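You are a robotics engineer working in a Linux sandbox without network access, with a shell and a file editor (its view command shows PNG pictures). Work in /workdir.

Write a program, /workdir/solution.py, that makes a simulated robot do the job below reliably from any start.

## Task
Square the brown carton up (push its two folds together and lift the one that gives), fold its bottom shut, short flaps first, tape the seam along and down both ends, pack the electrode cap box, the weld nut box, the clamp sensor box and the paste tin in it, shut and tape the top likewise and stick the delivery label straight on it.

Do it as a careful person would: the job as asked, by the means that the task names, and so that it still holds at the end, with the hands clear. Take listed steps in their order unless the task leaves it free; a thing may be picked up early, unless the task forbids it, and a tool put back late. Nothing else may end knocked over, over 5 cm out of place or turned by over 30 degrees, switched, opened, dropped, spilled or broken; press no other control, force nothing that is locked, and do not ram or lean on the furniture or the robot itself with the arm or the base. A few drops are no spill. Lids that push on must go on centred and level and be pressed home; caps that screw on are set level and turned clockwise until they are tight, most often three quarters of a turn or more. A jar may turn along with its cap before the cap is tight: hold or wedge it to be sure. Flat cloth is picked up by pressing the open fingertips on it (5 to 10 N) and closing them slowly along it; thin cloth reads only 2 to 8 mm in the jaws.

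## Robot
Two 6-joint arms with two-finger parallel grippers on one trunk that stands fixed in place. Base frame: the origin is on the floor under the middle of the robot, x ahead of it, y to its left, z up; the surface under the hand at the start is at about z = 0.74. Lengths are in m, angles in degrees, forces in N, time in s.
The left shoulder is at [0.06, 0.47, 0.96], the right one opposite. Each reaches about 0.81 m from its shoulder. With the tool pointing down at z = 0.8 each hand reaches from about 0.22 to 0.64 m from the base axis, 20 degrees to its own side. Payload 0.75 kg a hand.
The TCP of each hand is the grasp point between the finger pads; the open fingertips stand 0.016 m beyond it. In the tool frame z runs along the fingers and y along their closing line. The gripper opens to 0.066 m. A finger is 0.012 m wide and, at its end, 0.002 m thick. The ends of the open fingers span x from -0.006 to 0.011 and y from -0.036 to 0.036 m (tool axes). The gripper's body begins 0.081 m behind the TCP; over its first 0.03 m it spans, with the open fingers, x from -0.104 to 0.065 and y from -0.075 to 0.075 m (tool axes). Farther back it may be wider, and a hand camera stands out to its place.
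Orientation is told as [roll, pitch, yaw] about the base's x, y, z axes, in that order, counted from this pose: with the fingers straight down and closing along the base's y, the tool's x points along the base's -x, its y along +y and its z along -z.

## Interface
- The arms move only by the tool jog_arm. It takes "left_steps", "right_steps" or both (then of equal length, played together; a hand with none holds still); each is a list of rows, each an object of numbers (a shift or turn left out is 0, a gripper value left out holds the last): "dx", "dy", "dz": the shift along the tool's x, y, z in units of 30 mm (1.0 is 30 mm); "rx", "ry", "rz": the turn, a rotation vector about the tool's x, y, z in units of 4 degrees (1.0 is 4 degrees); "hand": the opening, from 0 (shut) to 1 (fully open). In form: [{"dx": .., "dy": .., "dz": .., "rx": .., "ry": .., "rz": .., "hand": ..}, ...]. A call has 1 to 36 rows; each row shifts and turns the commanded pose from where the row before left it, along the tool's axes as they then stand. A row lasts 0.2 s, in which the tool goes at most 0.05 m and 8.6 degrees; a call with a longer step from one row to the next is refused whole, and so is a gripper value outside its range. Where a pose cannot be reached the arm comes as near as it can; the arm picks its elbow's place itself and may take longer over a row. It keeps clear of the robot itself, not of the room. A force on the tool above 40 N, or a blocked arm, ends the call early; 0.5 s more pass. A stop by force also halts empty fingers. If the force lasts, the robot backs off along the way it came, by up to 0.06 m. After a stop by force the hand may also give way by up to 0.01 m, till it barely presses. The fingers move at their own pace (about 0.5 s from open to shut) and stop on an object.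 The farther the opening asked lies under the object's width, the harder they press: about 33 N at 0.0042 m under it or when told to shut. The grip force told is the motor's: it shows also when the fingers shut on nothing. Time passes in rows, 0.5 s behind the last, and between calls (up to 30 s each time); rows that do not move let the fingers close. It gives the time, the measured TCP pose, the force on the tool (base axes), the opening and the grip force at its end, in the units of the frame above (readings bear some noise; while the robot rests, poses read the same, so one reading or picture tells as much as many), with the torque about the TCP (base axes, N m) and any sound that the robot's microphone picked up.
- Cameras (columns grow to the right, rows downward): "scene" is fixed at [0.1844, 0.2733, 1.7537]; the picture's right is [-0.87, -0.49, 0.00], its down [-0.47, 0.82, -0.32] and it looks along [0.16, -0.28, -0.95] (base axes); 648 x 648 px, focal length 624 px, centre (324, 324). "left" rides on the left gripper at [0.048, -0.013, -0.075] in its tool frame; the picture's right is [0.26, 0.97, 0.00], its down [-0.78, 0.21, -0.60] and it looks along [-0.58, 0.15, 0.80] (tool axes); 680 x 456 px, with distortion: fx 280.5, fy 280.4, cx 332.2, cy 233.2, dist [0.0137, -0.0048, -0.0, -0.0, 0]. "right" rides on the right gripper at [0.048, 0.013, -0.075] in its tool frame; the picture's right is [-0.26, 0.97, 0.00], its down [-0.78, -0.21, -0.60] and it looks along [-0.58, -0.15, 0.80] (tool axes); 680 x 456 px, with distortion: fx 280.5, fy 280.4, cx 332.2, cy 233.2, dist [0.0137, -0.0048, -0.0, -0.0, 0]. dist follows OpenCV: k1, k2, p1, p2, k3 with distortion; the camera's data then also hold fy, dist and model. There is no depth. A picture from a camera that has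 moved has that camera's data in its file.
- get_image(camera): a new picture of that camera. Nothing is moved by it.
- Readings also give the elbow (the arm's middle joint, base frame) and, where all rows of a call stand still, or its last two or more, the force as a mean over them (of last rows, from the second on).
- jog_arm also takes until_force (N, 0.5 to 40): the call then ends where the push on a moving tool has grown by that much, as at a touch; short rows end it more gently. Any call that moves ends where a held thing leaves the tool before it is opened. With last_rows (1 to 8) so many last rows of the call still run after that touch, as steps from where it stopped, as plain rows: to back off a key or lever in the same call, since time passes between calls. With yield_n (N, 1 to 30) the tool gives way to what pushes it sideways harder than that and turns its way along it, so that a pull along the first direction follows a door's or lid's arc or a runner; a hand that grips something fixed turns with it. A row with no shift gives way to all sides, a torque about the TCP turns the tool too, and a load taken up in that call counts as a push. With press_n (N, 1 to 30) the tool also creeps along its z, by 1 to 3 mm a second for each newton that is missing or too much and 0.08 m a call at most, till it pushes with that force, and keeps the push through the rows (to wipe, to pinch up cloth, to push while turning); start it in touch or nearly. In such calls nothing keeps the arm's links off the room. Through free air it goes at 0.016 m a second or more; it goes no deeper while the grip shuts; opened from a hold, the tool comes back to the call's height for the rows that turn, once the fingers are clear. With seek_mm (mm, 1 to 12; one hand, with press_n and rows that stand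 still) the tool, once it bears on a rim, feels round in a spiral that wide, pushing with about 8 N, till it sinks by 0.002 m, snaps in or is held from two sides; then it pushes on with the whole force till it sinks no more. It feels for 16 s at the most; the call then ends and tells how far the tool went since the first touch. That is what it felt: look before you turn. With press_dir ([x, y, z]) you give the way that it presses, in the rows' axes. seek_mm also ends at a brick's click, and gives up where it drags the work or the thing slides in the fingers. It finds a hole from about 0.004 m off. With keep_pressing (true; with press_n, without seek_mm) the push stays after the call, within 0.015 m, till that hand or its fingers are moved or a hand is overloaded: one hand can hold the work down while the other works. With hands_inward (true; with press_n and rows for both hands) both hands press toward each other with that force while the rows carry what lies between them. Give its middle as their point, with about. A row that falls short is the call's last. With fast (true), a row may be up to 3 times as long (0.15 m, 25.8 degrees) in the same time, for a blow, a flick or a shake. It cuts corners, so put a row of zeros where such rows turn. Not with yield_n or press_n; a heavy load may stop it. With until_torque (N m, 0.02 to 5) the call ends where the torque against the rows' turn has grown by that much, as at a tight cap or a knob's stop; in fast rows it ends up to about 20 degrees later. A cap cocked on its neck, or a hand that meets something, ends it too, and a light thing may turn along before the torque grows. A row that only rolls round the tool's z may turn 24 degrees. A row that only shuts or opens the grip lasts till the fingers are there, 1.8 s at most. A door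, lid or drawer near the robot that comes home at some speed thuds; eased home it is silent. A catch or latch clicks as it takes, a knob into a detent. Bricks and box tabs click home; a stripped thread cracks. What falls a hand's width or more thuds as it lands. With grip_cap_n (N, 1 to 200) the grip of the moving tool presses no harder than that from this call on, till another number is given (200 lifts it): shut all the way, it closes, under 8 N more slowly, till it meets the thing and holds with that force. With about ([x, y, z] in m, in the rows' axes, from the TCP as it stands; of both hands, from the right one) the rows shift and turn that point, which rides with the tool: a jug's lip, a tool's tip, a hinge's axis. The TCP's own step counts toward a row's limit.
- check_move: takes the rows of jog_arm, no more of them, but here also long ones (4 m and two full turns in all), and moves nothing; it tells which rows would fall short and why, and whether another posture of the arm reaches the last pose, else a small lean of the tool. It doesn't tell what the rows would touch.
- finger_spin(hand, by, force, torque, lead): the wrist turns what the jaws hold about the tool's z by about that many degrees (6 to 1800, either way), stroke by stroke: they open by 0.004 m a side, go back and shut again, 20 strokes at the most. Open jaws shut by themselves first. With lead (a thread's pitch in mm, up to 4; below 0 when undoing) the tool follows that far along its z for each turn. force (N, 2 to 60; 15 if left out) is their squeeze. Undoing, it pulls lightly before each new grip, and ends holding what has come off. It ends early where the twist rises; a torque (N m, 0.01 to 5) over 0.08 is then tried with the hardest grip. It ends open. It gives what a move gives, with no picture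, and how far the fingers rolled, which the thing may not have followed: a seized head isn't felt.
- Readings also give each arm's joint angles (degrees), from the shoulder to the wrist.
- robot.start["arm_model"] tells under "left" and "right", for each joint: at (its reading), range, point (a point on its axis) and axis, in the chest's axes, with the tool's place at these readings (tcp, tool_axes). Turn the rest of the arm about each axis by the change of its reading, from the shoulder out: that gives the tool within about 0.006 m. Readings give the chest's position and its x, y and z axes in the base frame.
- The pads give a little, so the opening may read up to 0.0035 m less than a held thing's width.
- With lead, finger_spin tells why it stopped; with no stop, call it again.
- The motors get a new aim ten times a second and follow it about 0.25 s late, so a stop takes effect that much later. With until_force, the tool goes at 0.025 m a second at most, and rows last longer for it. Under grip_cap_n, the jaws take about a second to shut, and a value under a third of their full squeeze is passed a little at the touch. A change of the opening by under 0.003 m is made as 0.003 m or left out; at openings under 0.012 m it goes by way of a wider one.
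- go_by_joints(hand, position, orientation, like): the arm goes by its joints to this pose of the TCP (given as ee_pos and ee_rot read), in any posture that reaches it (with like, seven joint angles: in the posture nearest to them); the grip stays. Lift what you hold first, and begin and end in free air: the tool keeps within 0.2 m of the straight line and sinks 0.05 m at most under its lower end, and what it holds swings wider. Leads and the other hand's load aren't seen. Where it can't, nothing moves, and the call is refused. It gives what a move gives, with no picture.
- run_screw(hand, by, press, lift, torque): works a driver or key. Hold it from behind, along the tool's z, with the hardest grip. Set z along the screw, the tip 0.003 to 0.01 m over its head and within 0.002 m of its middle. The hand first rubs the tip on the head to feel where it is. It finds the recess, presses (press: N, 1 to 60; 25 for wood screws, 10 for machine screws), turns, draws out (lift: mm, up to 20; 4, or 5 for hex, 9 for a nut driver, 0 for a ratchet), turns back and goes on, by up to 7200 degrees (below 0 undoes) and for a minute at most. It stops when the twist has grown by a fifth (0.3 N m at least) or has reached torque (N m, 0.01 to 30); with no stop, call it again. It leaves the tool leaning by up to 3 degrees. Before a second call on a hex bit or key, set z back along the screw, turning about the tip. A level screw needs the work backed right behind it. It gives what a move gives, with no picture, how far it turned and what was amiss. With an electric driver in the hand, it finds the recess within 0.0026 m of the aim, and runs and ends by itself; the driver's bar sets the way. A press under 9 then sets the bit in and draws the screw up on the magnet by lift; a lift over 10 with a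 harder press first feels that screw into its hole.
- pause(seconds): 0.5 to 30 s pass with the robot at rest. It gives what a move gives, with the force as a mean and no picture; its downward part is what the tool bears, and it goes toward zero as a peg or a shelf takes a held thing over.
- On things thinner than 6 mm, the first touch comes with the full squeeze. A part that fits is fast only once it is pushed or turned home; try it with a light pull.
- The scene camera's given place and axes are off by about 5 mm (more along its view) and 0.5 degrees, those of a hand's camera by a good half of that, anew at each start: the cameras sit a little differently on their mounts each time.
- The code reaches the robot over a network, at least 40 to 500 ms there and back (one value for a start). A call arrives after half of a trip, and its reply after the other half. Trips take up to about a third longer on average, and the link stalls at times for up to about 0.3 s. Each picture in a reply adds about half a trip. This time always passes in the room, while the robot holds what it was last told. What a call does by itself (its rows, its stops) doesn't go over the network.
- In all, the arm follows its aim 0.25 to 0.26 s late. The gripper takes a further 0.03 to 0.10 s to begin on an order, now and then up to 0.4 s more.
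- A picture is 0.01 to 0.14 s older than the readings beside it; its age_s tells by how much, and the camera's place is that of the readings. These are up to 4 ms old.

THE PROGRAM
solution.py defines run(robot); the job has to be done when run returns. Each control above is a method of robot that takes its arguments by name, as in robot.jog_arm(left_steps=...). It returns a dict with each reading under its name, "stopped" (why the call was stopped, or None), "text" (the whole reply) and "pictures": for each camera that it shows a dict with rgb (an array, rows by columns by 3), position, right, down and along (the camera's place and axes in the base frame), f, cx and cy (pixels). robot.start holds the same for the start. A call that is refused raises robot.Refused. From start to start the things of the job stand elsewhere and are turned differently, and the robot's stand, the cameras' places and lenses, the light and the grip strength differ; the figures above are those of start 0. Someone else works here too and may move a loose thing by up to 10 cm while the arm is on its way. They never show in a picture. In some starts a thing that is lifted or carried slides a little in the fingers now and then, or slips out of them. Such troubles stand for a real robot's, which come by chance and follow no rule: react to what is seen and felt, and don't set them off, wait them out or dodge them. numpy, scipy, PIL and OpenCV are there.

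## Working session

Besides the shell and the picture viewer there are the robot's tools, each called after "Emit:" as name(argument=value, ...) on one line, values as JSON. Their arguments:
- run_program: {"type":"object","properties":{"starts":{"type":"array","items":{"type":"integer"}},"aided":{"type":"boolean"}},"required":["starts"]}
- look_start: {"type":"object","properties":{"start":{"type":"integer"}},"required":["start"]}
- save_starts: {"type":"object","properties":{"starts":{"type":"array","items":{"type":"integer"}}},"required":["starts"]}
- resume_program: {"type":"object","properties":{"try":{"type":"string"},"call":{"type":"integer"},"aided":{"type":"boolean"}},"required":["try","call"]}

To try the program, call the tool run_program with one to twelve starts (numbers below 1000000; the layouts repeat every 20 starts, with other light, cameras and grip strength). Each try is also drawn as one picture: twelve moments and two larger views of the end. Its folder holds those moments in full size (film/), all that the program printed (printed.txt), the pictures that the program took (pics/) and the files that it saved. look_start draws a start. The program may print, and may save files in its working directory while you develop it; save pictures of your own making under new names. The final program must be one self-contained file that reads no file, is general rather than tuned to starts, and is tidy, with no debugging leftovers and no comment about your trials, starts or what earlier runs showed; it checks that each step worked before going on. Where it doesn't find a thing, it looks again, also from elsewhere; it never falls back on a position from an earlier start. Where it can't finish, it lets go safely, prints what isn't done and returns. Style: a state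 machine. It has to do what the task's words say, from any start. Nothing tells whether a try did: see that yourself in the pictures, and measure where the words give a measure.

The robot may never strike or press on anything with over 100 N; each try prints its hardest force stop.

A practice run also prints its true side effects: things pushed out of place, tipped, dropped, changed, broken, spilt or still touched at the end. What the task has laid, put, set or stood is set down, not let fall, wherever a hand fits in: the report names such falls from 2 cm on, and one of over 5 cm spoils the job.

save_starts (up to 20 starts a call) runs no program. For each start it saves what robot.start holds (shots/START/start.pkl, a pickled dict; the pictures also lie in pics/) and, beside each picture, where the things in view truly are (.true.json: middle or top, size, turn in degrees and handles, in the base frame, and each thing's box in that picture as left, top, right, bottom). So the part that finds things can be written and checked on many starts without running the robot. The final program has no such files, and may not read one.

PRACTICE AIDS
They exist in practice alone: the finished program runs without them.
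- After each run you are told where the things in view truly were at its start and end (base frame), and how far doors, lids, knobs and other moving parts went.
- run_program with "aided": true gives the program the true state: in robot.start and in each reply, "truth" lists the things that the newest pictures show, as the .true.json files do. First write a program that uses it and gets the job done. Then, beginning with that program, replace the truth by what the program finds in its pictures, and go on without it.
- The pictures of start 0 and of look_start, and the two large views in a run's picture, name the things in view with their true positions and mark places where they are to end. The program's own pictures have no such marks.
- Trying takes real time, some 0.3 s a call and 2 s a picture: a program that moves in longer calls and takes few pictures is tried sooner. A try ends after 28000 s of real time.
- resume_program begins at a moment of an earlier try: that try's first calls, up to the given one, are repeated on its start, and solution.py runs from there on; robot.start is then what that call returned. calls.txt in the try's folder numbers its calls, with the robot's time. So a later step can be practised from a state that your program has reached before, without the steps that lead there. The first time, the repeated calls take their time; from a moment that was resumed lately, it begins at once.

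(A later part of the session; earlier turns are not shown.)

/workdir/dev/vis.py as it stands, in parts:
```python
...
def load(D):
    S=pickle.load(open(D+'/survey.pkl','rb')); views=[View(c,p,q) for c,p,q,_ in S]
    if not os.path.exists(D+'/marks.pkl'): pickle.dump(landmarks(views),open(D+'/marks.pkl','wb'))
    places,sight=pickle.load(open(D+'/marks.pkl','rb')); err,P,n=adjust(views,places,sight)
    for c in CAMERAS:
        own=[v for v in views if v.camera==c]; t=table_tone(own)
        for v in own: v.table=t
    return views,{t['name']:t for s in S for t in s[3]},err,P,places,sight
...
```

```bash
cd /workdir; cat dev/hooks.py dev/mk2.sh dev/off.py dev/vis.py dev/det3.py dev/e28.py
```

```text
import pickle,copy,glob,json
np.set_printoptions(precision=4,suppress=True,linewidth=200)
V=vec
ZERO={7:{'left':V(-0.3,0.1,0.1,0.7,0.7,-0.2),'right':V(-0.9,-0.1,0.2,2.9,0.4,-3.6)},5:{'left':V(-1.3,-0.7,0,5.1,0.1,-1.3),'right':V(-0.5,-0.4,0.1,0.4,1.5,-1.8)}}
class DA(Arms):
    flaps=True
    def __init__(s,robot,start,frm=None):
        s.T={}; s.wl=[]; s.hist=[]; s.mem={}; Arms.__init__(s,robot)
        for a in SIDES: s[a].zero=ZERO[start][a]; s[a].take_measured()
        if frm:
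            s.hist=[h for h in pickle.load(open(glob.glob('/workdir/runs/%03d_start%d/state.pkl'%(frm,start))[0],'rb')) if h[0]<=robot.start['time']+1e-6]
            for a in SIDES:
                for k,v in s.hist[-1][1][a].items(): setattr(s[a],k,Pose(*v) if k=='sent' else copy.deepcopy(v))
            s.mem=copy.deepcopy(s.hist[-1][2])
        else:
            for a in SIDES: s.anchor(a)
    def keep(s):
        s.hist.append(copy.deepcopy((s.reply['time'],{a:dict(sent=(s[a].sent.p,s[a].sent.R),q=s[a].q,lead=s[a].lead,trim=s[a].trim,load=s[a].load,push=s[a].push,point=s[a].point) for a in SIDES},s.mem))); pickle.dump(s.hist,open('state.pkl','wb'))
    def tr(s,r):
        if 'truth' in r: s.T={t['name'].replace('brown carton ',''):t for t in r['truth']}; s.mem['T']={**s.mem.get('T',{}),**s.T}
    def note(s,r):
        Arms.note(s,r); s.tr(r)
        t=[l for l in r.get('text','').split('\n') if l and not l.startswith(('left_','right_','chest','time','truth')) and 'allow a turn' not in l and 'stops so far' not in l]
        if t and r is not s.robot.start: print('  NOTE',' | '.join(t)[:300])
    def play(s,*a,**k):
        r=Arms.play(s,*a,**k); s.keep()
        for n in SIDES: s.wl.append((n,(s[n].sent.p,s[n].sent.R),s[n].angles,s[n].force,np.array(s.reply[n+'_wrist_torque']),s[n].q-s[n].zero,s[n].lead))
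        pickle.dump(s.wl,open('wl.pkl','wb')); return r
    def anchor(s,a): Arms.anchor(s,a); s.keep()
    def pics(s,n=None,cams='s'):
        for c in('scene','right','left'):
            if c[0] in cams:
                r=s.robot.get_image(camera=c); s.tr(r); p=r['pictures'][c]
                if n:
                    cv2.imwrite('%s_%s.png'%(n,c[0]),p['rgb'][:,:,::-1]); pickle.dump((p,{k:v for k,v in s.reply.items() if k not in('pictures','text')},r.get('truth')),open('%s_%s.pkl'%(n,c[0]),'wb'))
    def box(s):
        for a,b in (('left wall','right wall'),('brown carton','back wall')):
            if a in s.T and b in s.T: return (np.array(s.T[a]['centre'])+s.T[b]['centre'])/2
    def st(s,tag='',arms='lr'):
        t='%s t%.0f'%(tag,s.reply['time'])
        for a in SIDES:
            if a[0] in arms: t+=' %s e%s r%s F%s'%(a[0].upper(),((s[a].pose.p-s[a].goal.p)*1000).round().astype(int).tolist(),rotvec(s[a].pose.R@s[a].goal.R.T).round().astype(int).tolist(),s[a].force.round().astype(int).tolist())
        c=s.T.get('brown carton',{}); b=s.box(); t+=' box%s %s %s'%(None if b is None else (b*1000).round().astype(int).tolist(),c.get('yaw'),c.get('tilt'))
        for k,u in sorted(s.T.items() if s.flaps else []):
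            if 'now' in u and abs(u['now'])>1.5 and k!='back wall' and not(k=='right wall' and 'left wall' in s.T): w=k.split(); t+=' %s%s:%.0f'%({'back':'K'}.get(w[0],w[0][0].upper()),w[1][0],u['now'])
        print(t.replace(', ',','))
def lean(side,t,roll=0):
    s=SIDES[side]; return axes_zx(V(0,s*sind(t),-cosd(t)),V(0,-s*cosd(t),-sind(t)))@turn(roll*Z)
def frame(d):
    T=d.T
    if 'left wall' in T and 'right wall' in T:
        l,r=np.array(T['left wall']['centre']),np.array(T['right wall']['centre']); return level((l+r)/2,heading(l-r)-90)
    l,r=np.array(T['back wall']['centre']),np.array(T['brown carton']['centre']); return level((l+r)/2,heading(l-r))
def tcarton(d,end='bottom'):
    "upright carton from truth"
    B=frame(d); T=d.T; fl={}
    for e,nm in ((1,end),(-1,'top' if end=='bottom' else 'bottom')):
        for w in WALLS:
            w2=w if end=='bottom' or w in('left','right') else {'front':'back','back':'front'}[w]
            fl[e,w]=T.get('%s %s flap'%(w2,nm),{}).get('now',d.mem.get('fl',{}).get((nm,w2),0)); d.mem.setdefault('fl',{})[nm,w2]=fl[e,w]
    sp=d.mem['T']['left wall']['now']
    return Carton(B,sp if end=='bottom' else 180-sp,fl)
def tthings():
    t=[Solid(level(c,y),s) for c,s,y in (((.25,.025,.754),(.088,.04,.028),-2),((.396,.162,.759),(.07,.048,.038),2),((.404,.024,.757),(.095,.045,.034),56),((.276,.214,.758),(.056,.056,.037),0),((.51,.075,.778),(.15,.118,.076),0))]
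    G=level((.285,-.599,.74),10)
    return t+[span((-.06,.25),(-.045,.085),(0,.056)).moved(G),span((.57,.8),(-.55,0),(.74,.85)),span((.66,.8),(-.55,0),(.74,1.0))]
GUN_PARTS=[span((-0.06,0.08),(-0.014,0.014),(-0.018,0.018)),span((0.073,0.181),(-0.026,0.082),(-0.03,0.026)),span((0.17,0.246),(-0.045,0.0),(-0.03,0.027))]
GRIP=Pose((0.043,0,-0.011),DOWN)@Pose(R=turn(-11*Y))
ROLLER=V(0.233,-0.0314,0.0)
def gunat(p,t,psi):
    "gun pose with roller at p"
    t=unit(t); u=-(cosd(psi)*Z+sind(psi)*t); w=-np.cross(t,Z); R=np.column_stack([u,np.cross(w,u),w]); return Pose(p-R@ROLLER,R)
def tgrip(d):
    "tool pose in the gun frame, from truth"
    g=d.T['red tape gun']; h=np.array(g['handles'][0]); c=np.array(g['centre']); T=d.right.pose; v=T.R[:,1]
    u=c-h; u=unit(u-v*(u@v)); G=Pose(h,np.column_stack([u,v,np.cross(u,v)])); P=G.inverse()@T
    print('grip',P.p,rotvec(P.R@DOWN.T).round(1),'v off',(c-h)@v); return P
def names(d): print({k:(v.get('centre'),v.get('size')) for k,v in d.T.items() if 'tape' in k and 'gun' not in k})
CAM={n:Pose((0.048,s*0.013,-0.075),axes_zx(V(-0.58,-s*0.15,0.80),V(-s*0.26,0.97,0))) for n,s in SIDES.items()}
def lookq(d,n,eye,at,things,w=0.066):
    cr=Crowd(things+FURNITURE+d[other(n)].solids()); best=[]
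    for roll in range(0,360,15):
        P=Pose(eye,axes_zx(at-eye,V(0.1,0.2,1))@turn(roll*Z)@turn(-14*X))@CAM[n].inverse(); q=inverse(n,P)
        if q is not None: best.append((min(d[n].clearance(q,cr,w),0.035)*1e4-np.abs(q-d[n].q).sum(),roll,q))
    return max(best)[2]
class TG:
    def __init__(s,d,B): s.d=d; s.B=B; d.right.carried=[p.moved(GRIP.inverse()) for p in GUN_PARTS]
    def cal(s,use=True):
        d=s.d; d.pics(); g=d.T['red tape gun']; h=np.array(g['handles'][0]); c=np.array(g['centre']); T=d.right.pose
        w=np.cross(c-h,T.R[:,1]); R=axes_zx(w,c-h)@turn(-10.5*Z); P=Pose(h,R).inverse()@T
        print('   grip',P.p,rotvec(P.R@DOWN.T).round(1),'roller',s.B.inverse()(Pose(h,R)(ROLLER)),'w %.4f'%d.right.width)
        if use: s.G=P; d.right.point=P.inverse()(ROLLER)
    def at(s,y,z,psi): return gunat(s.B(0,y,z),s.B.R[:,1],psi)@s.G
    def go(s,L,f,**k): s.d.move(right=[s.at(*l) for l in L],about=s.d.right.point,pushes={'right':s.B.R@V(0,*f)},**k)
#!/bin/bash
cd /workdir; cat src/10_math.py src/15_solids.py src/20_arms.py dev/hooks.py dev/$1 > solution.py; python3 -m py_compile solution.py
import glob
for f in sorted(glob.glob('/workdir/src/[12]*.py')): exec(open(f).read())
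exec(open('/workdir/dev/hooks.py').read())
def ikf(side,pose,near=None):
    J=JOINT_RANGE.copy(); JOINT_RANGE[:]=[-400,400]; q=inverse(side,pose,near); JOINT_RANGE[:]=J
    if q is None: return 'FAR'
    return str(q.round().astype(int).tolist())+('' if np.all(q>=J[:,0]) and np.all(q<=J[:,1]) else '!!')
exec(open('/workdir/dev/off.py').read())
for f in ('30_views','40_fit'): exec(open('/workdir/src/%s.py'%f).read())
import sys,time,os
def load(D):
    S=pickle.load(open(D+'/survey.pkl','rb')); views=[View(c,p,q) for c,p,q,_ in S]
    if not os.path.exists(D+'/marks.pkl'): pickle.dump(landmarks(views),open(D+'/marks.pkl','wb'))
    places,sight=pickle.load(open(D+'/marks.pkl','rb')); err,P,n=adjust(views,places,sight)
    for c in CAMERAS:
        own=[v for v in views if v.camera==c]; t=table_tone(own)
        for v in own: v.table=t
    return views,{t['name']:t for s in S for t in s[3]},err,P,places,sight
def draw(v,pieces,im,col=(0,255,0)):
    m,n=outline(v,pieces)
    for p in v.pixels(m@np.vstack(pieces)): cv2.circle(im,tuple((p*16).round().astype(int)),8,col,-1,cv2.LINE_AA,4)
exec(open('/workdir/dev/vis.py').read())
TH={'electrode cap box':('orange',(.088,.04,.028)),'weld nut box':('green',(.07,.048,.038)),'clamp sensor box':('blue',(.095,.045,.034)),'paste tin':('yellow',(.056,.056,.037))}
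for s in (7,5,12,17):
    views,T,err,P,_,_=load('runs/058_start%d'%s); sc=views[-1]
    for k,(col,size) in TH.items():
        tin=k=='paste tin'
        def top(v): return [drum((*v[:2],TABLE+size[2]+v[5]),v[3]/2,0)[::2] if tin else Solid(level((*v[:2],TABLE+size[2]+v[5]),v[2]),(v[3],v[4],0)).corners()]
        d=(.052,.052) if tin else (size[0]-.012,size[1]-.01)
        sh=lambda v:top(np.r_[v,d,0]); yaws=[0] if tin else range(0,180,10)
        g,m=search(sc,'white',sh,V(.42,.1),.45,yaws,col); tr=np.r_[T[k]['centre'][:2],T[k]['yaw']]
        r,a,n=fit([sc]+views[7:14],'white',top,np.r_[g,d,0],(.01,.01,8,.005,.005,.005),0.005)
        r2,a2,n2=fit([sc],'white',sh,g,(.01,.01,8),0.005)
        print(s,k[:5],'m%.2f'%m,((g-tr)[:2]*1000).round(),'fit',((r-np.r_[tr,0,0,0])[[0,1,3,4,5]]*1000).round(1),round(wrap(r[2]-tr[2],180),1),'a%.2f'%a,'S',((r2-tr)[:2]*1000).round(1),round(wrap(r2[2]-tr[2],180),1),'a%.2f'%a2)
    k='red tape gun'; tr=np.r_[T[k]['handles'][0][:2],T[k]['yaw']]
    def gun(v): return [level((*v[:2],.769),v[2])(p) for p in (span((-v[3],0.06),(-v[4],v[4]),(-v[5],v[5])).corners(),drum((v[6],v[7],v[10]),v[8],v[9]))]
    r,a,n=fit([sc]+views[:7],'gun',gun,np.r_[tr,.06,.011,.016,.127,.028,.054,.05,0],(.004,.004,.4,*[.005]*8),0.008); print('gun',(r-np.r_[tr,[0]*8]).round(4),a)
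    k='brown carton'; tr=np.r_[T[k]['centre'][:2],T[k]['yaw']+90]
    L=P[~np.isnan(P[:,0])]; loc=level((*tr[:2],0),tr[2]).inverse()(L); m=(abs(loc[:,0])<.05)&(abs(loc[:,1]+.17)<.11); print('print z',np.percentile(L[m,2],[20,50,80]),m.sum())
    k='delivery label'; loc=level(T[k]['centre'],T[k]['yaw']).inverse()(L); m=(abs(loc[:,0])<.038)&(abs(loc[:,1])<.057); print('label z',np.percentile(L[m,2],[20,50,80]),m.sum())
    k='leaflet'; loc=level((*T[k]['centre'][:2],0),T[k]['yaw']+90).inverse()(L); m=(abs(loc[:,0])<.1)&(abs(loc[:,1])<.21)&(loc[:,2]>.76)&(loc[:,2]<1.01); print('leaflet',np.polyfit(loc[m,2]-TABLE,loc[m,0],1),m.sum(),loc[m,1].min(),loc[m,1].max())
import pickle
PARK=vec(-55,-42,122,0,80,0)
SURVEY=np.array([[48,28,75,-16,59,120],[69,39,71,-48,97,-5],[61,43,60,-50,86,-105],[75,-49,143,-47,72,-29],[-46,11,132,51,96,-61],[-31,22,105,76,96,60],[-47,-8,150,78,66,123]],float)
UNSEEN=[span((0.1,0.8),(-0.8,0.8),(TABLE,0.83)),span((0.5,0.85),(-0.7,0.7),(TABLE,0.88)),span((0.58,0.85),(-0.7,0.7),(TABLE,1.03)),span((0.76,0.9),(-1,1),(TABLE,1.6))]
def run(robot):
    A=Arms(robot); out=[]
    def pic(c):
        r=robot.get_image(camera=c); out.append((c,r['pictures'][c],A[c].angles if c in SIDES else None,r.get('truth')))
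    for s in SIDES: A.anchor(s)
    A.travel('left',PARK,UNSEEN)
    for s in ('right','left'):
        for q in SURVEY: A.travel(s,q,UNSEEN,margin=0.04); pic(s)
        A.travel(s,PARK,UNSEEN)
    pic('scene'); pickle.dump(out,open('survey.pkl','wb'))
```

```bash
cd /workdir; for f in e11 e15 e18; do echo "#### $f"; cat dev/$f.py; done
```

```text
#### e11
def run(robot):
    d=DA(robot,7)
    d.pics(); h=0.122
    c=d.box(); g=c+Z*0.025
    def both(g,gap,roll=0):
        return dict(left=tool_at(g+Y*(h+gap/1000),lean('left',50,70)),right=tool_at(g-Y*(h+gap/1000),turn((roll-90)*Y)@lean('right',78,180)))
    op={'left':0,'right':0.055}
    d.travel(**both(g+Z*0.07,40),openings=op)
    d.move(**both(g,25),step=0.02,openings=op); d.pics()
    d.move(**both(g,2),step=0.006); d.st('touch')
    d.move(**both(g,2),rows=4,pushes={'left':-14*Y,'right':14*Y}); d.st('sq')
    g=V(0.36,-0.19,0.94)
    d.move(**both(g,2),step=0.01); d.st('up')
    for a in (30,60,90):
        d.move(**both(g,2,a),swing=5); d.st(a)
    d.pics('a')
    g[2]=0.877
    d.move(**both(g,2,90),step=0.008); d.pics(); d.st('down')
    d.move(**both(g,2,90),rows=3,pushes={'left':0*Y,'right':0*Y})
    d.move(**both(g,30,90),step=0.006); d.pics('b','srl'); d.st('free')
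    for k,u in d.T.items():
        if 'wall' in k or 'flap' in k or k=='brown carton': print(k,u.get('centre'),u.get('size'),u.get('now'))
#### e15
def run(robot):
    d=DA(robot,7,30)
    d.pics(); B=frame(d); print(B.p)
    W=lambda: tcarton(d).solids()+tthings()
    R0=0
    def c(a,rho,w,r=0.035,off=0.004,xp=0.053,out=0):
        o={}
        for n,s in SIDES.items():
            p=V(-(0.087-xp),-s*0.122,0.047)+r*V(0,s*sind(a),cosd(a))+off*V(0,-s*cosd(a),sind(a))+V(0,-s*out,out*0.4)
            o[n]=B@tool_at(p,lean(n,62,s*rho),V(0,-s*(w/2+0.001),0.016))
        return o
    def go(L,**k): return d.move(**{n:[o[n] for o in L] for n in SIDES},**k)
    def both(v): return {n:v for n in SIDES}
    def push(f): return {n:B.R@V(0,s*f[0],f[1]) for n,s in SIDES.items()}
    for n in SIDES: d.travel(n,c(0,0,0.066,r=0.05,off=0.03)[n],W(),0.066)
    go([c(0,0,0.066,r=0.05,off=0.008)],step=0.01); d.st('pre')
    go([c(a,0,0.066,r=np.interp(a,[0,90],[0.05,0.035])) for a in range(7,46,7)],pushes=push((4,-3))); d.st(42)
    go([c(a,0,0.066,r=np.interp(a,[0,90],[0.05,0.035])) for a in range(49,100,7)],pushes=push((0,-6))); d.st(98)
    for rho in (30,45,60,75,90): go([c(98,rho,0.066,off=0.002)],swing=5); d.st('rho%d'%rho)
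    d.pics('a','slr')
    for w in (0.055,0.045,0.035,0.028): go([c(98,90,w,off=0.002)],rows=3,openings=both(w)); d.st('w%.3f %.3f %.3f'%(w,d.left.width,d.right.width))
    d.pics('b','slr')
    go([c(98,90,0.066,off=0.002)],rows=6,openings=both([0.028,0.066])); d.st('open')
    go([c(90,90,0.066,off=0.006)],rows=2,pushes=push((0,0))); d.st('lift')
    go([c(90,90,0.066,off=0.006,out=0.09)],step=0.01); d.st('out'); d.pics('c')
#### e18
def run(robot):
    d=DA(robot,7,38)
    d.pics(); C=tcarton(d); B=C.pose; print(B.p)
    W=lambda: tcarton(d).solids()+tthings()
    def bk(a,out=0,be=20):
        F=C.flap(1,'back',a); z=cosd(be)*B.R[:,1]-sind(be)*F.R[:,2]
        return Pose(F(0,-0.115,0.066)-out*z,axes_zy(z,F.R[:,0]))
    d.travel('right',bk(0,0.05),W(),0.04); d.move(right=bk(0),step=0.012); d.st('pre'); d.grip('right',0); d.st('grip %.4f'%d.right.width)
    for a0,a1 in ((0,25),(25,50),(50,75)):
        d.move(right=[bk(a) for a in np.linspace(a0,a1,5)[1:]],pushes={'right':-4*Z}); d.st(a1)
    R=B.R@lean('left',42); yy=0.085
    def fl(a,r,off=0.004): return tool_at(C.flap(1,'front',a)(off,-yy,r),R,V(0,-0.034,0.016))
    d.travel('left',fl(35,0.068,0.025),W(),0.066); d.st('pre')
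    d.move(left=[fl(a,np.interp(a,[35,75],[0.068,0.056])) for a in np.linspace(35,75,8)],step=0.01,pushes={'left':V(2,0,-8)}); d.st('75')
    d.pics('a','sl')
    d.grip('right',0.012); d.move(right=bk(75,0.05),step=0.012); d.st('rel')
    d.move(left=tool_at(B(0,yy,0.055),R),step=0.004,pushes={'left':V(0,0,-18)}); d.st('shut'); d.pics('b','slr')
    G=level((0.285,-0.599,0.769),10)@Pose((0.043,0,-0.011),DOWN)
    d.travel('right',G+Z*0.07,W(),0.046); d.move(right=G,step=0.012); d.grip('right',0); print(d.right.width)
    d.right.carried=[p.moved(GRIP.inverse()) for p in GUN_PARTS]; d.right.load=(0.4,(-0.07,0.01,0))
    d.move(right=G+Z*0.12,step=0.015); d.st('lifted'); d.pics()
    d.travel('right',gunat(B(0,-0.155,0.01),B.R[:,1],0)@GRIP,tcarton(d).solids()+tthings()[:5]+tthings()[6:]); d.st('there'); d.pics('c','slr'); print(d.T.get('red tape gun'))
```

View /workdir/start0/pics/000_scene.png

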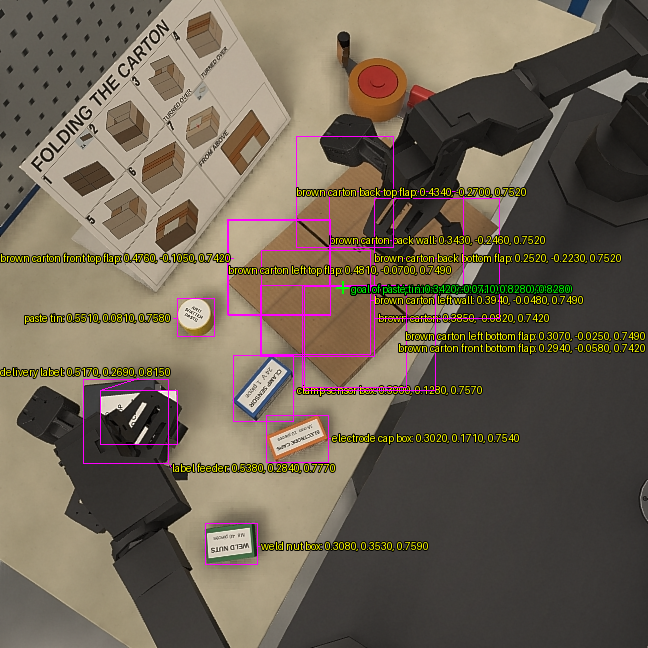

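```bash
cd /workdir; for f in e8 e9 e10; do echo "#### $f"; cat dev/$f.py; done; cat runs/022_start7/printed.txt | head -50
```

```text
#### e8
def run(robot):
    d=D3(robot,7,12)
    d.pic('scene'); d.st('start')
    d.go(left=(d.cmd['left'][0]+V(0,-0.06,0),None),right=(d.cmd['right'][0]+V(0,-0.058,0),None),v=0.008); d.st('shift')
    T=d.truth; x=0.328; yB=T['brown carton']['centre'][1]-0.12
    p,R=d.cmd['right']; C=np.array(T['back wall']['pivot']); C[0]=p[0]; off=R.T@(C+V(0,-0.002,0.002)-p); print(off,C,yB)
    def R_(a,lean,dz):
        c=V(x,yB-0.17*np.cos(np.radians(a)),0.7435+0.17*np.sin(np.radians(a)))
        return pt(c+V(0,-0.002,0.002-dz/1000),rpy(-lean,0,0),off)
    d.go(right=R_(93,30,0),w=5); d.st('lean')
    d.go(right=R_(96,30,4),n=2); d.st('press')
    d.go(left=(d.cmd['left'][0]+V(0,0.03,0.003),None),v=0.01); d.st('left off')
    d.go(left=[(d.cmd['left'][0]+V(0,0.01,0.05),None),(V(0.3,0.1,0.9),rpy(-30,0,0))],v=0.02); d.st('left away')
    for a in (105,115,125,135,145):
        d.go(right=R_(a,30,4),v=0.008); d.st(a)
    d.pics('a','sl')
    for a in (135,120,105,90):
        d.go(right=R_(a,30,0),v=0.008); d.st(a)
    d.go(right=(d.cmd['right'][0]+V(0,-0.03,0.03),None),v=0.008); d.st('free')
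    d.go(right=(d.cmd['right'][0]+V(0,-0.1,0.03),None)); d.pics('b','sl'); d.st('free')
#### e9
def run(robot):
    d=D3(robot,7,22)
    d.pic('scene'); c=boxc(d); print(c); h=0.122
    def both(c,gap,tilt,roll=0):
        Q=rot(Y,roll); return dict(left=tip(c+Y*(h+gap/1000),Q@side(-1,tilt)),right=tip(c-Y*(h+gap/1000),Q@side(1,tilt)))
    goq(d,hand={'left':0.8,'right':0.8},**both(c+Z*0.08,50,55))
    d.go(**both(c,15,60),v=0.02); d.st('near')
    d.go(**both(c,-8,60),v=0.005); d.st('squeeze')
    c1=V(0.35,-0.17,0.93)
    d.go(**both(c+Z*0.05,-8,70),v=0.015); d.st('lift')
    d.go(**both(c1,-8,90),v=0.015,w=5); d.st('up')
    for a in (45,90): d.go(**both(c1,-8,90,a),w=6); d.st(a)
    c1[2]=0.874
    d.go(**both(c1,-8,90,90),v=0.008); d.st('down')
    d.go(**both(c1+Z*0.003,30,90,90),v=0.008); d.pics('a','s'); d.st('free'); flaps(d)
    c=boxc(d)
    def fl(a,r=0.06,tilt=None):
        t=np.radians(a); o={}
        for n,s in SG.items():
            p=c+V(0,-s*0.118,0.047)+r*V(0,s*np.sin(t),np.cos(t))+0.003*V(0,-s*np.cos(t),np.sin(t))
            o[n]=tip(p,side(s,max(25,70-a*0.5)))
        return o
    d.go(**{k:(p-SG[k]*Y*0.03,R) for k,(p,R) in fl(0).items()},hand={'left':0.8,'right':0.8}); d.st('before')
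    for a in (0,15,30,45,60,75,90):
        d.go(**fl(a),v=0.008); flaps(d)
    d.pics('b','srl')
    for a in (75,60,45,30,15):
        d.go(**fl(a),v=0.008); flaps(d)
    d.pics('c','s')
#### e10
def run(robot):
    d=Dev(robot); rng=np.random.default_rng(2); log=[]
    qc={a:ikn(a,*d.cmd[a],d.q(a)) for a in SG}
    def notes(r,tag):
        t=[l for l in r['text'].split('\n') if not l.startswith(('left_','right_','chest','time','truth')) and 'allow a turn' not in l]
        if t: print(tag,t)
    def absolute(a):
        p,R=fk(a,qc[a])[:2]; t0=d.last['time']
        r=robot.go_by_joints(hand=a,position=p.tolist(),orientation=torpy(R).tolist(),like=np.insert(qc[a],2,0).tolist()); q0=d.q(a); d.take(r); notes(r,'gbj'); print(a,'dt',r['time']-t0,(d.q(a)-q0).round(1),(d.q(a)-qc[a]).round(1)); d.cmd[a]=(p,R)
    def move(T):
        paths={}
        for a,q in T.items(): paths[a]=jpath(a,qc[a],q)
        n=max(map(len,paths.values()))
        r=d.play({a:P+[P[-1]]*(n-len(P)) for a,P in paths.items()}); notes(r,len(log)//2)
        for a in T: log.append((a,qc[a].copy(),T[a].copy(),d.q(a),d.F(a),r['stopped'])); qc[a]=T[a]
    for a in SG: absolute(a)
    for ph in (0,1):
        yl,yr=((0.15,0.35),(-0.3,-0.1)) if ph==0 else ((-0.15,0.05),(-0.6,-0.45))
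        for k in range(8):
            T={}
            for a,yy in (('left',yl),('right',yr)):
                while True:
                    p=V(rng.uniform(.3,.45),rng.uniform(*yy),rng.uniform(.9,1.02)); R=rot(Z,rng.uniform(-15,15))@side(SG[a],rng.uniform(10,80))@rot(Z,rng.uniform(-80,80))
                    q=ikn(a,p,R,qc[a])
                    if q is not None and 25<q[4]<100 and q[2]>35 and abs(q[3])<130 and abs(q[5])<145 and q[1]<55: break
                T[a]=q
            move(T)
            for s in (2,2,0.6): move({a:qc[a]+rng.choice([-1,1],6)*s*rng.uniform(0.7,1.3,6)*V(1,1,1,2,2,2) for a in SG})
    for a in SG: print((d.q(a)-qc[a]).round(1)); absolute(a)
    pickle.dump(log,open('log.pkl','wb'))
start t27 L[334,-24,752] F[7,-6,-4] R[328,-286,918] F[-5,-8,2] C[0.341,-0.157,0.742] -92.0 0  Lw:89
shift t30 L[329,-82,756] F[-8,13,5] R[328,-339,916] F[8,4,4] C[0.338,-0.215,0.744] -91.0 1  Lw:92
[0.     0.005  0.0013] [ 0.325 -0.332  0.913] -0.33499999999999996
lean t32 L[329,-83,756] F[-6,12,4] R[327,-337,920] F[-8,-9,0] C[0.338,-0.216,0.744] -91.0 1  Lw:93
press t33 L[335,-80,756] F[-4,13,4] R[330,-332,919] F[-10,-11,11] C[0.342,-0.216,0.744] -92.0 1  Lw:94
left off t35 L[321,-59,752] F[7,-11,-7] R[330,-326,919] F[-6,-5,9] C[0.342,-0.216,0.742] -92.0 0  Lw:95
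left away t38 L[301,98,896] F[7,-8,-4] R[330,-326,919] F[-3,-4,6] C[0.342,-0.216,0.742] -92.0 0  Lw:95
105 t40 L[300,99,896] F[7,-9,-5] R[331,-298,914] F[-4,-6,6] C[0.342,-0.216,0.742] -92.0 0  Lw:105
115 t41 L[300,99,896] F[6,-8,-4] R[330,-271,901] F[-5,-7,3] C[0.342,-0.216,0.742] -91.0 0  Lw:115
125 t43 L[300,99,896] F[5,-6,-6] R[330,-246,886] F[-6,-9,1] C[0.342,-0.215,0.742] -91.0 0  Lw:126
135 t45 L[300,99,896] F[5,-7,-4] R[330,-225,867] F[-8,-10,3] C[0.342,-0.215,0.742] -91.0 0  Lw:135
STOPPED stopped in row 4 (right hand): the force on the tool passed its limit at 40 N (the readings are from after the stop); the commanded pose is now the measured one
145 t46 L[300,99,896] F[0,-1,1] R[340,-212,869] F[2,2,3] C[0.352,-0.199,0.742] -91.0 0  Lw:134
135 t49 L[299,99,896] F[0,0,1] R[328,-221,863] F[8,11,-3] CNone None None  Lw:134
120 t51 L[299,99,896] F[-1,-1,1] R[326,-253,890] F[8,10,-3] CNone None None  Lw:120
105 t53 L[299,99,896] F[0,-1,1] R[325,-294,908] F[7,10,-2] CNone None None  Lw:104
90 t55 L[299,99,896] F[0,-1,0] R[325,-338,915] F[9,8,-2] CNone None None  Lw:89
free t57 L[299,99,896] F[0,-1,0] R[326,-367,944] F[8,7,-2] CNone None None  Lw:88
free t58 L[299,99,896] F[0,0,1] R[325,-468,975] F[9,4,1] C[0.352,-0.199,0.742] -91.0 0  Lw:88
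```

```bash
cd /workdir; for f in e24 e25 e26 e27; do echo "#### $f"; cat dev/$f.py; done; cat runs/057_start7/printed.txt; cat dev/lay2.py; python3 dev/lay2.py
```

```text
#### e24
def run(robot):
    d=DA(robot,7,43)
    d.pics(); B=frame(d); g=TG(d,B); g.cal(); W=tcarton(d).solids()+tthings()[:5]
    def rl(): return '%s'%((B.inverse()(d.right.pose(d.right.point))*1000).round())
    d.travel('left',lookq(d,'left',V(0.19,-0.04,0.955),B(0,0.05,0.06),W,0.05),W,0.05,0.015)
    y=0.03
    for k,psi in enumerate((-15,-25,-33,-41)):
        g.go([(y,0.065,psi)],(1,-7),swing=4); d.st('psi %d %s'%(psi,rl()),'r'); y+=0.018
        g.go([(y,0.065,psi)],(1,-7),step=0.009); d.st('  moved %s'%rl(),'r'); d.pics('abcd'[k],'l')
    g.cal(0)
    g.go([(y,0.09,psi)],(0,0),step=0.009); d.pics('e','l');g.go([(y,0.11,0)],(0,0)); d.pics('f','ls')
#### e25
def run(robot):
    d=DA(robot,7,51); d.flaps=False
    d.pics(); B=frame(d); g=TG(d,B); g.cal(); W=tcarton(d).solids()+tthings()[:5]
    def rl(): return '%s'%((B.inverse()(d.right.pose(d.right.point))*1000).round())
    g.go([(0.145,0.0,55)],(0,0),step=0.004); d.st(rl())
    d.move(left=d.left.goal,rows=2,pushes={'left':0*Z}); d.st('rel')
    for k in range(3): d.move(left=d.left.goal+Z*0.01,step=0.008); d.st('lift')
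    d.pics('a','s')
    arm=d.left; end=lookq(d,'left',V(0.47,0.11,0.93),B(0,0.13,0.02),W)
    stops=find_route(arm,end,Crowd(W+FURNITURE+d.right.solids()),0.0,0.015); print(np.array(stops).round())
    path=[q for a,b in zip(stops,stops[1:]) for q in joint_steps('left',a,b,0.04,7.5)]
    for i in range(0,len(path),3):
        d.play({'left':path[i:i+3]}); d.st('%d %s'%(i,arm.pose(FINGERTIP).round(3)),'l')
#### e26
def run(robot):
    d=DA(robot,7,51); d.flaps=False
    d.pics(); B=frame(d); g=TG(d,B); g.cal(); W=tcarton(d).solids()+tthings()[:5]
    def rl(): return '%s'%((B.inverse()(d.right.pose(d.right.point))*1000).round())
    print(d.left.width)
    for L in ((0.142,-0.005,55),(0.142,-0.025,55),(0.142,-0.045,55),(0.144,-0.06,52),(0.17,-0.04,40),(0.2,-0.02,30),(0.22,0.03,10),(0.24,0.07,0),(0.26,0.11,-10),(0.28,0.15,-20),(0.30,0.19,-20)):
        g.go([L],(0,0),step=0.008); d.st(rl(),'r')
    d.pics('a','s')
#### e27
def run(robot):
    d=DA(robot,7,41); d.flaps=False
    d.pics(); B=frame(d); g=TG(d,B); g.cal(); print(B.p,heading(B.R[:,0]))
    def rl(): return '%s q%s'%((B.inverse()(d.right.pose(d.right.point))*1000).round(),d.right.q.round())
    psi=-5
    g.go([(-0.15,0.004,psi)],(0,0),step=0.01)
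    g.go([(-0.136,0.004,psi)],(0,0),step=0.005)
    g.go([(-0.136,0.004,psi)],(8,0),rows=4); d.st('psi %d '%psi+rl(),'r')
    g.go([(-0.136,0.056,psi)],(8,0),step=0.004); d.st('psi %d '%psi+rl(),'r')
    g.go([(-0.124-0.012*cosd(a),0.0535+0.012*sind(a),psi) for a in (30,60,90)],(2,-8),step=0.004); d.st('psi %d '%psi+rl(),'r')
    g.go([(-0.05,0.0655,psi)],(2,-8),step=0.008); d.st('psi %d '%psi+rl(),'r')
    g.go([(-0.05,0.08,psi),(-0.03,0.10,psi)],(0,0),step=0.008); d.st('psi %d '%psi+rl(),'r')
    d.pics('a','sr')
   grip [ 0.0428 -0.0026 -0.0114] [ 0.  -1.2  0. ] roller [-0.0415 -0.1561  0.0063] w 0.0195
[ 0.3245 -0.198   0.876 ] 1.643280654492784
psi -5 [  -5. -137.   -1.] q[  46.  -37.  160. -118.   53.  -43.] t174 R e[-2,5,-4] r[-2,1,1] F[-7,-8,-6] box[324,-198,876] -88.0 90
  NOTE heard: rip, rip
psi -5 [  -7. -135.   47.] q[  46.  -45.  153. -106.   47.  -61.] t177 R e[-2,9,-7] r[-2,1,2] F[-2,-1,-12] box[324,-198,876] -88.0 90
psi -5 [  -7. -135.   47.] q[  50.  -43.  150. -103.   50.  -64.] t179 R e[0,-1,-17] r[-3,2,0] F[-3,-9,-7] box[324,-198,876] -88.0 90
psi -5 [ -4. -87.  44.] q[  65.  -28.  141. -100.   65.  -59.] t182 R e[3,-9,-17] r[-9,2,-1] F[-1,-16,-7] box[324,-198,876] -88.0 90
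  NOTE heard: rip, snap
psi -5 [ -2. -31.  96.] q[ 68. -27. 134. -96.  67. -67.] t184 R e[0,0,-4] r[0,0,0] F[0,-8,-8] box[324,-198,876] -88.0 90
exec(open('/workdir/dev/off.py').read())
def layout(s):
    T={}
    for f in glob.glob('/workdir/shots/%d/pics/*.true.json'%s):
        for u in json.load(open(f))['things']: T[u['name'].replace('brown carton ','')]=u
    return T
if __name__=='__main__':
  for s in range(20):
    T=layout(s); c=T.get('brown carton')
    t='%2d '%s+('C(%.2f,%.2f,%d)'%(*c['centre'][:2],c['yaw']+90) if c else 'C-')
    for k,n in (('red tape gun','gun'),('leaflet','leaf'),('delivery label','lab'),('electrode cap box','cap'),('weld nut box','nut'),('clamp sensor box','clp'),('paste tin','tin')):
        t+=' %s'%n+('(%.2f,%.2f,%d)'%(*T[k]['centre'][:2],T[k]['yaw']) if k in T else '-')
    print(t.replace('0.','.'))
  print(T['leaflet'],T['red tape gun'])
 0 C(.39,-.08,-14) gun- leaf- lab(.52,.27,-55) cap(.30,.17,52) nut(.31,.35,37) clp(.39,.13,82) tin(.55,.08,-179)
 1 C(.39,-.16,-13) gun- leaf- lab(.58,.03,-56) cap(.35,.22,108) nut(.27,.07,-127) clp(.44,.10,52) tin(.52,.20,0)
 2 C(.33,-.18,-3) gun- leaf- lab(.60,.03,-77) cap(.30,.13,-10) nut(.32,-.01,0) clp(.43,.03,-85) tin(.40,.23,-150)
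 3 C(.50,-.15,-12) gun- leaf- lab(.65,.08,-78) cap(.34,.07,-29) nut(.46,.05,93) clp(.49,.18,-98) tin(.41,.21,131)
 4 C(.39,-.12,0) gun- leaf- lab(.55,.12,-90) cap(.47,.27,-18) nut(.34,.27,-117) clp(.44,.10,-178) tin(.57,-.02,-154)
 5 C(.39,-.21,0) gun- leaf(.72,-.32,-90) lab(.55,.03,-90) cap(.30,-.03,-2) nut(.36,.17,100) clp(.43,.06,-50) tin(.45,.16,171)
 6 C(.36,-.14,-11) gun- leaf- lab(.51,.10,-108) cap(.26,.07,-17) nut(.33,.21,121) clp(.41,.07,77) tin(.39,.31,78)
 7 C(.34,-.17,0) gun(.37,-.57,10) leaf(.67,-.27,-90) lab(.50,.07,-90) cap(.25,.03,-2) nut(.40,.16,-178) clp(.40,.02,55) tin(.28,.21,58)
 8 C(.46,-.19,6) gun- leaf- lab(.61,.03,-69) cap(.46,.01,10) nut(.34,.21,-165) clp(.40,.12,-150) tin(.54,.25,-75)
 9 C(.39,-.20,-2) gun- leaf- lab(.55,.03,-75) cap(.27,.04,-26) nut(.24,.18,-127) clp(.40,.08,-89) tin(.41,.24,11)
10 C(.40,-.20,-12) gun- leaf- lab(.55,.05,-74) cap(.28,.04,-1) nut(.30,.14,94) clp(.41,.04,21) tin(.43,.15,-156)
11 C(.35,-.15,-9) gun- leaf(.61,-.23,-89) lab(.54,.08,-82) cap(.25,.06,-1) nut(.24,.14,21) clp(.39,.11,60) tin(.28,.29,-52)
12 C(.40,-.22,-2) gun- leaf(.71,-.31,-97) lab(.52,.02,-100) cap(.41,-.03,-128) nut(.49,.18,-4) clp(.28,.07,-5) tin(.33,.14,-176)
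13 C- gun- leaf- lab(.56,.18,-104) cap(.31,.05,8) nut(.28,.17,39) clp(.43,.09,-162) tin(.39,.30,145)
14 C(.38,-.26,6) gun- leaf- lab(.52,.13,-83) cap(.29,-.01,-59) nut(.31,.10,-30) clp(.40,-.06,122) tin(.40,.13,112)
15 C(.37,-.16,-6) gun- leaf- lab(.57,.06,-109) cap(.42,.10,-42) nut(.33,.21,-128) clp(.45,.01,-174) tin(.45,.24,74)
16 C(.43,-.12,0) gun- leaf- lab(.60,.12,-90) cap(.38,.26,-141) nut(.35,.16,4) clp(.48,.04,0) tin(.51,.22,-153)
17 C- gun(.37,-.44,20) leaf- lab(.56,.18,-110) cap(.26,.10,6) nut(.29,.27,175) clp(.42,.16,-178) tin(.39,.28,35)
18 C(.35,-.16,14) gun- leaf- lab(.51,.12,-96) cap(.29,.06,75) nut(.51,.24,89) clp(.40,.20,-66) tin(.29,.31,145)
19 C(.35,-.16,25) gun- leaf- lab(.46,.21,-73) cap(.28,.04,0) nut(.27,.16,14) clp(.43,.05,-13) tin(.33,.31,33)Traceback (most recent call last):
  File "/workdir/dev/lay2.py", line 14, in <module>
    print(T['leaflet'],T['red tape gun'])
          ~^^^^^^^^^^^
KeyError: 'leaflet'
```

```bash
cd /workdir; for f in e6 e7; do echo "#### $f"; cat dev/$f.py; done; grep -l "rpy(10" dev/*.py; for r in 012 013; do echo $r; cat runs/${r}_start7/printed.txt | head -30; done; python3 - <<'E'
import json,glob
for f in glob.glob('/workdir/shots/7/pics/*scene.true.json'):
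    for u in json.load(open(f))['things']: print({k:v for k,v in u.items() if k!='box'})
E
```

```text
#### e6
def run(robot):
    d=D3(robot,7)
    u=rot(Z,10)@X; H=V(0.285,-0.599,0)+0.043*u
    d.go(right=(H+Z*0.92,rpy(0,0,10)),left=camlook('left',V(0.30,0.02,0.98),V(0.33,-0.5,0.8),-Z),hand={'right':0.7}); d.st('above')
    d.go(right=(H+Z*0.80,None)); d.st('above')
    d.go(right=(H+Z*0.757,None),v=0.01); d.st('down')
    d.grip('right',0); d.show('grip')
    d.pics('a','r')
    d.go(right=(H+Z*0.80,None),v=0.01); d.show('up')
    d.go(right=(H+Z*0.95,None),v=0.02); d.show('up')
    d.pics('b','srl'); print(d.truth['red tape gun'])
    goq(d,right=(V(0.33,-0.33,1.08),gunR(Y,0))); d.show('nose down')
    d.go(left=camlook('left',V(0.50,-0.08,0.9),V(0.33,-0.33,0.85),-Z))
    d.pics('c','srl'); print(d.truth['red tape gun'])
#### e7
def run(robot):
    d=D3(robot,7,16)
    d.go(left=camlook('left',V(0.30,0.22,1.02),V(0.34,-0.25,0.76),-Z),right=gunpose((0.335,-0.20,0.82),Y,-38))
    d.go(right=gunpose((0.335,-0.20,0.754),Y,-38),v=0.008); gs(d,'a','')
    d.take(robot.pause(seconds=2))
    d.go(right=gunpose((0.335,-0.14,0.754),Y,-38),v=0.008); gs(d,'b','')
    d.go(right=gunpose((0.335,-0.10,0.83),Y,-10),v=0.015); gs(d,'c','sl')
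    d.go(right=[gunpose((0.335,-0.28,0.82),Y,55),gunpose((0.335,-0.28,0.754),Y,55)],v=0.015); gs(d,'d','')
    d.go(right=gunpose((0.335,-0.20,0.754),Y,55),v=0.008); gs(d,'e','l')
    d.go(right=gunpose((0.335,-0.19,0.84),Y,55),v=0.015); gs(d,'f','sl')
    d.go(right=[gunpose((0.335,-0.12,0.84),Y,10),gunpose((0.335,-0.12,0.754),Y,10)],v=0.015)
    d.go(right=gunpose((0.335,-0.22,0.754),Y,10),v=0.008); gs(d,'g','')
    d.go(right=gunpose((0.335,-0.25,0.84),Y,10),v=0.015); gs(d,'h','sl')
dev/e2.py
012
8 t13 L[336,-32,757] F[-12,27,14] R[332,-453,770] F[5,-20,-7] C[0.344,-0.16,0.742] -91.0 0  Lw:6
12 t14 L[337,-32,757] F[-4,14,11] R[330,-451,781] F[4,-14,-7] C[0.344,-0.16,0.742] -92.0 0  Lw:10
16 t16 L[338,-32,756] F[4,2,7] R[328,-449,792] F[4,-12,-7] C[0.344,-0.16,0.742] -92.0 0  Lw:14
22 t17 L[338,-32,756] F[7,-2,3] R[325,-446,808] F[-1,-9,-8] C[0.343,-0.161,0.745] -93.0 2  Lw:15
30 t18 L[336,-29,754] F[6,-3,2] R[323,-434,830] F[-3,-6,-7] C[0.342,-0.158,0.744] -93.0 1  Lw:25
45 t21 L[336,-29,754] F[8,-6,-1] R[325,-409,865] F[-2,-6,-5] C[0.342,-0.159,0.742] -93.0 0  Lw:42
60 t23 L[336,-28,754] F[8,-7,-3] R[327,-377,893] F[-3,-9,1] C[0.342,-0.159,0.742] -92.0 0  Lw:56
75 t25 L[336,-27,753] F[8,-5,-1] R[329,-334,915] F[-6,-9,6] C[0.342,-0.159,0.743] -92.0 0  Lw:72
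90 t27 L[334,-24,752] F[6,-7,-5] R[328,-286,918] F[-6,-7,1] C[0.341,-0.157,0.742] -92.0 0  Lw:89
100 t29 L[333,-23,752] F[6,-3,-3] R[328,-261,913] F[-7,-11,-2] C[0.339,-0.187,0.746] -92.0 1  Lw:109
85 t32 L[325,-27,752] F[3,-4,-4] R[327,-300,917] F[9,6,1] C[0.339,-0.183,0.742] -92.0 0  Lw:93
70 t34 L[325,-27,752] F[2,-4,-4] R[327,-343,909] F[8,4,2] C[0.339,-0.183,0.742] -92.0 0  Lw:79
55 t36 L[325,-27,752] F[3,-4,-3] R[327,-384,892] F[5,2,4] C[0.339,-0.179,0.742] -92.0 0  Lw:64
wait t47 L[325,-27,753] F[2,-3,-3] R[326,-384,891] F[1,1,2] C[0.339,-0.177,0.742] -92.0 0  Lw:63
013
 t29 L[333,-23,752] F[5,-3,-4] R[327,-261,913] F[-7,-12,-2] C[0.339,-0.188,0.746] -92.0 1  Lw:109
 t31 L[333,-23,752] F[5,-3,-4] R[329,-272,923] F[9,5,-2] C[0.341,-0.166,0.745] -92.0 1  Lw:96
 t33 L[326,-26,753] F[3,-3,-4] R[324,-292,957] F[1,0,-6] C[0.337,-0.159,0.742] -91.0 0  Lw:41
wait t39 L[326,-26,753] F[2,-3,-3] R[324,-291,959] F[1,2,-5] C[0.337,-0.159,0.742] -91.0 0  Lw:41
wait t45 L[326,-27,753] F[1,-4,-3] R[325,-291,960] F[2,2,-3] C[0.337,-0.159,0.742] -91.0 0  Lw:41
wait t51 L[326,-27,754] F[1,-2,-3] R[325,-291,961] F[3,2,-3] C[0.337,-0.159,0.742] -91.0 0  Lw:41
 t53 L[325,21,901] F[8,-10,-5] R[326,-449,1010] F[4,1,-2] C[0.337,-0.159,0.742] -91.0 0  Lw:41
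{'name': 'brown carton', 'centre': [0.335, -0.165, 0.742], 'size': [0.24, 0.101, 0.004], 'yaw': -90.0, 'tilt': 0, 'foot_top_z': [0.74, 0.743]}
{'name': 'electrode cap box', 'centre': [0.25, 0.025, 0.754], 'size': [0.088, 0.04, 0.028], 'yaw': -2.0, 'tilt': 0, 'foot_top_z': [0.74, 0.768]}
{'name': 'brown carton inside', 'top': [0.29, -0.165, 0.828], 'size': [0.228, 0.158], 'yaw': -90.0}
{'name': 'weld nut box', 'centre': [0.396, 0.162, 0.759], 'size': [0.07, 0.048, 0.038], 'yaw': -178.0, 'tilt': 0, 'foot_top_z': [0.74, 0.778]}
{'name': 'clamp sensor box', 'centre': [0.402, 0.024, 0.757], 'size': [0.095, 0.045, 0.034], 'yaw': 55.0, 'tilt': 0, 'foot_top_z': [0.74, 0.774]}
{'name': 'paste tin', 'centre': [0.276, 0.214, 0.758], 'size': [0.056, 0.056, 0.037], 'yaw': 58.0, 'tilt': 0, 'foot_top_z': [0.74, 0.777]}
{'name': 'delivery label', 'centre': [0.5, 0.075, 0.815], 'size': [0.076, 0.114, 0.0], 'yaw': -90.0, 'tilt': 0, 'foot_top_z': [0.814, 0.816]}
{'name': 'brown carton back top flap', 'centre': [0.429, -0.335, 0.752], 'handles': [[0.464, -0.335, 0.752]], 'moves': 'turns', 'axis': [0.0, 1.0, 0.0], 'pivot': [0.386, -0.335, 0.752], 'now': 0.0, 'shut_open': [90.0, 0.0]}
{'name': 'brown carton back wall', 'centre': [0.335, -0.335, 0.752], 'moves': 'turns', 'axis': [-1.0, 0.0, 0.0], 'pivot': [0.335, -0.455, 0.75], 'now': 178.0, 'shut_open': [90.0, 0.0]}
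{'name': 'leaflet', 'centre': [0.669, -0.27, 0.873], 'size': [0.42, 0.193, 0.265], 'yaw': -90.0, 'tilt': 0, 'foot_top_z': [0.74, 1.005]}
{'name': 'brown carton front top flap', 'centre': [0.429, -0.165, 0.742], 'handles': [[0.464, -0.165, 0.742]], 'moves': 'turns', 'axis': [0.0, -1.0, 0.0], 'pivot': [0.386, -0.165, 0.742], 'now': 0.0, 'shut_open': [90.0, 0.0]}
{'name': 'brown carton left top flap', 'centre': [0.425, -0.13, 0.749], 'handles': [[0.46, -0.13, 0.749]], 'moves': 'turns', 'axis': [0.0, 1.0, -0.03], 'pivot': [0.382, -0.13, 0.749], 'now': 0.0, 'shut_open': [90.0, 0.0]}
{'name': 'brown carton left wall', 'centre': [0.335, -0.13, 0.749], 'moves': 'turns', 'axis': [-1.0, 0.0, 0.0], 'pivot': [0.335, -0.215, 0.75], 'now': 2.0, 'shut_open': [90.0, 0.0]}
{'name': 'brown carton back bottom flap', 'centre': [0.241, -0.335, 0.752], 'handles': [[0.206, -0.374, 0.752]], 'moves': 'turns', 'axis': [0.0, -1.0, 0.0], 'pivot': [0.284, -0.335, 0.752], 'now': 0.0, 'shut_open': [90.0, 0.0]}
{'name': 'red tape gun', 'centre': [0.374, -0.566, 0.769], 'size': [0.307, 0.125, 0.058], 'yaw': 10.0, 'tilt': 0, 'foot_top_z': [0.74, 0.798], 'handles': [[0.285, -0.599, 0.769]]}
{'name': 'brown carton front bottom flap', 'centre': [0.241, -0.165, 0.742], 'handles': [[0.206, -0.126, 0.742]], 'moves': 'turns', 'axis': [0.0, 1.0, 0.0], 'pivot': [0.284, -0.165, 0.742], 'now': 0.0, 'shut_open': [90.0, 0.0]}
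```

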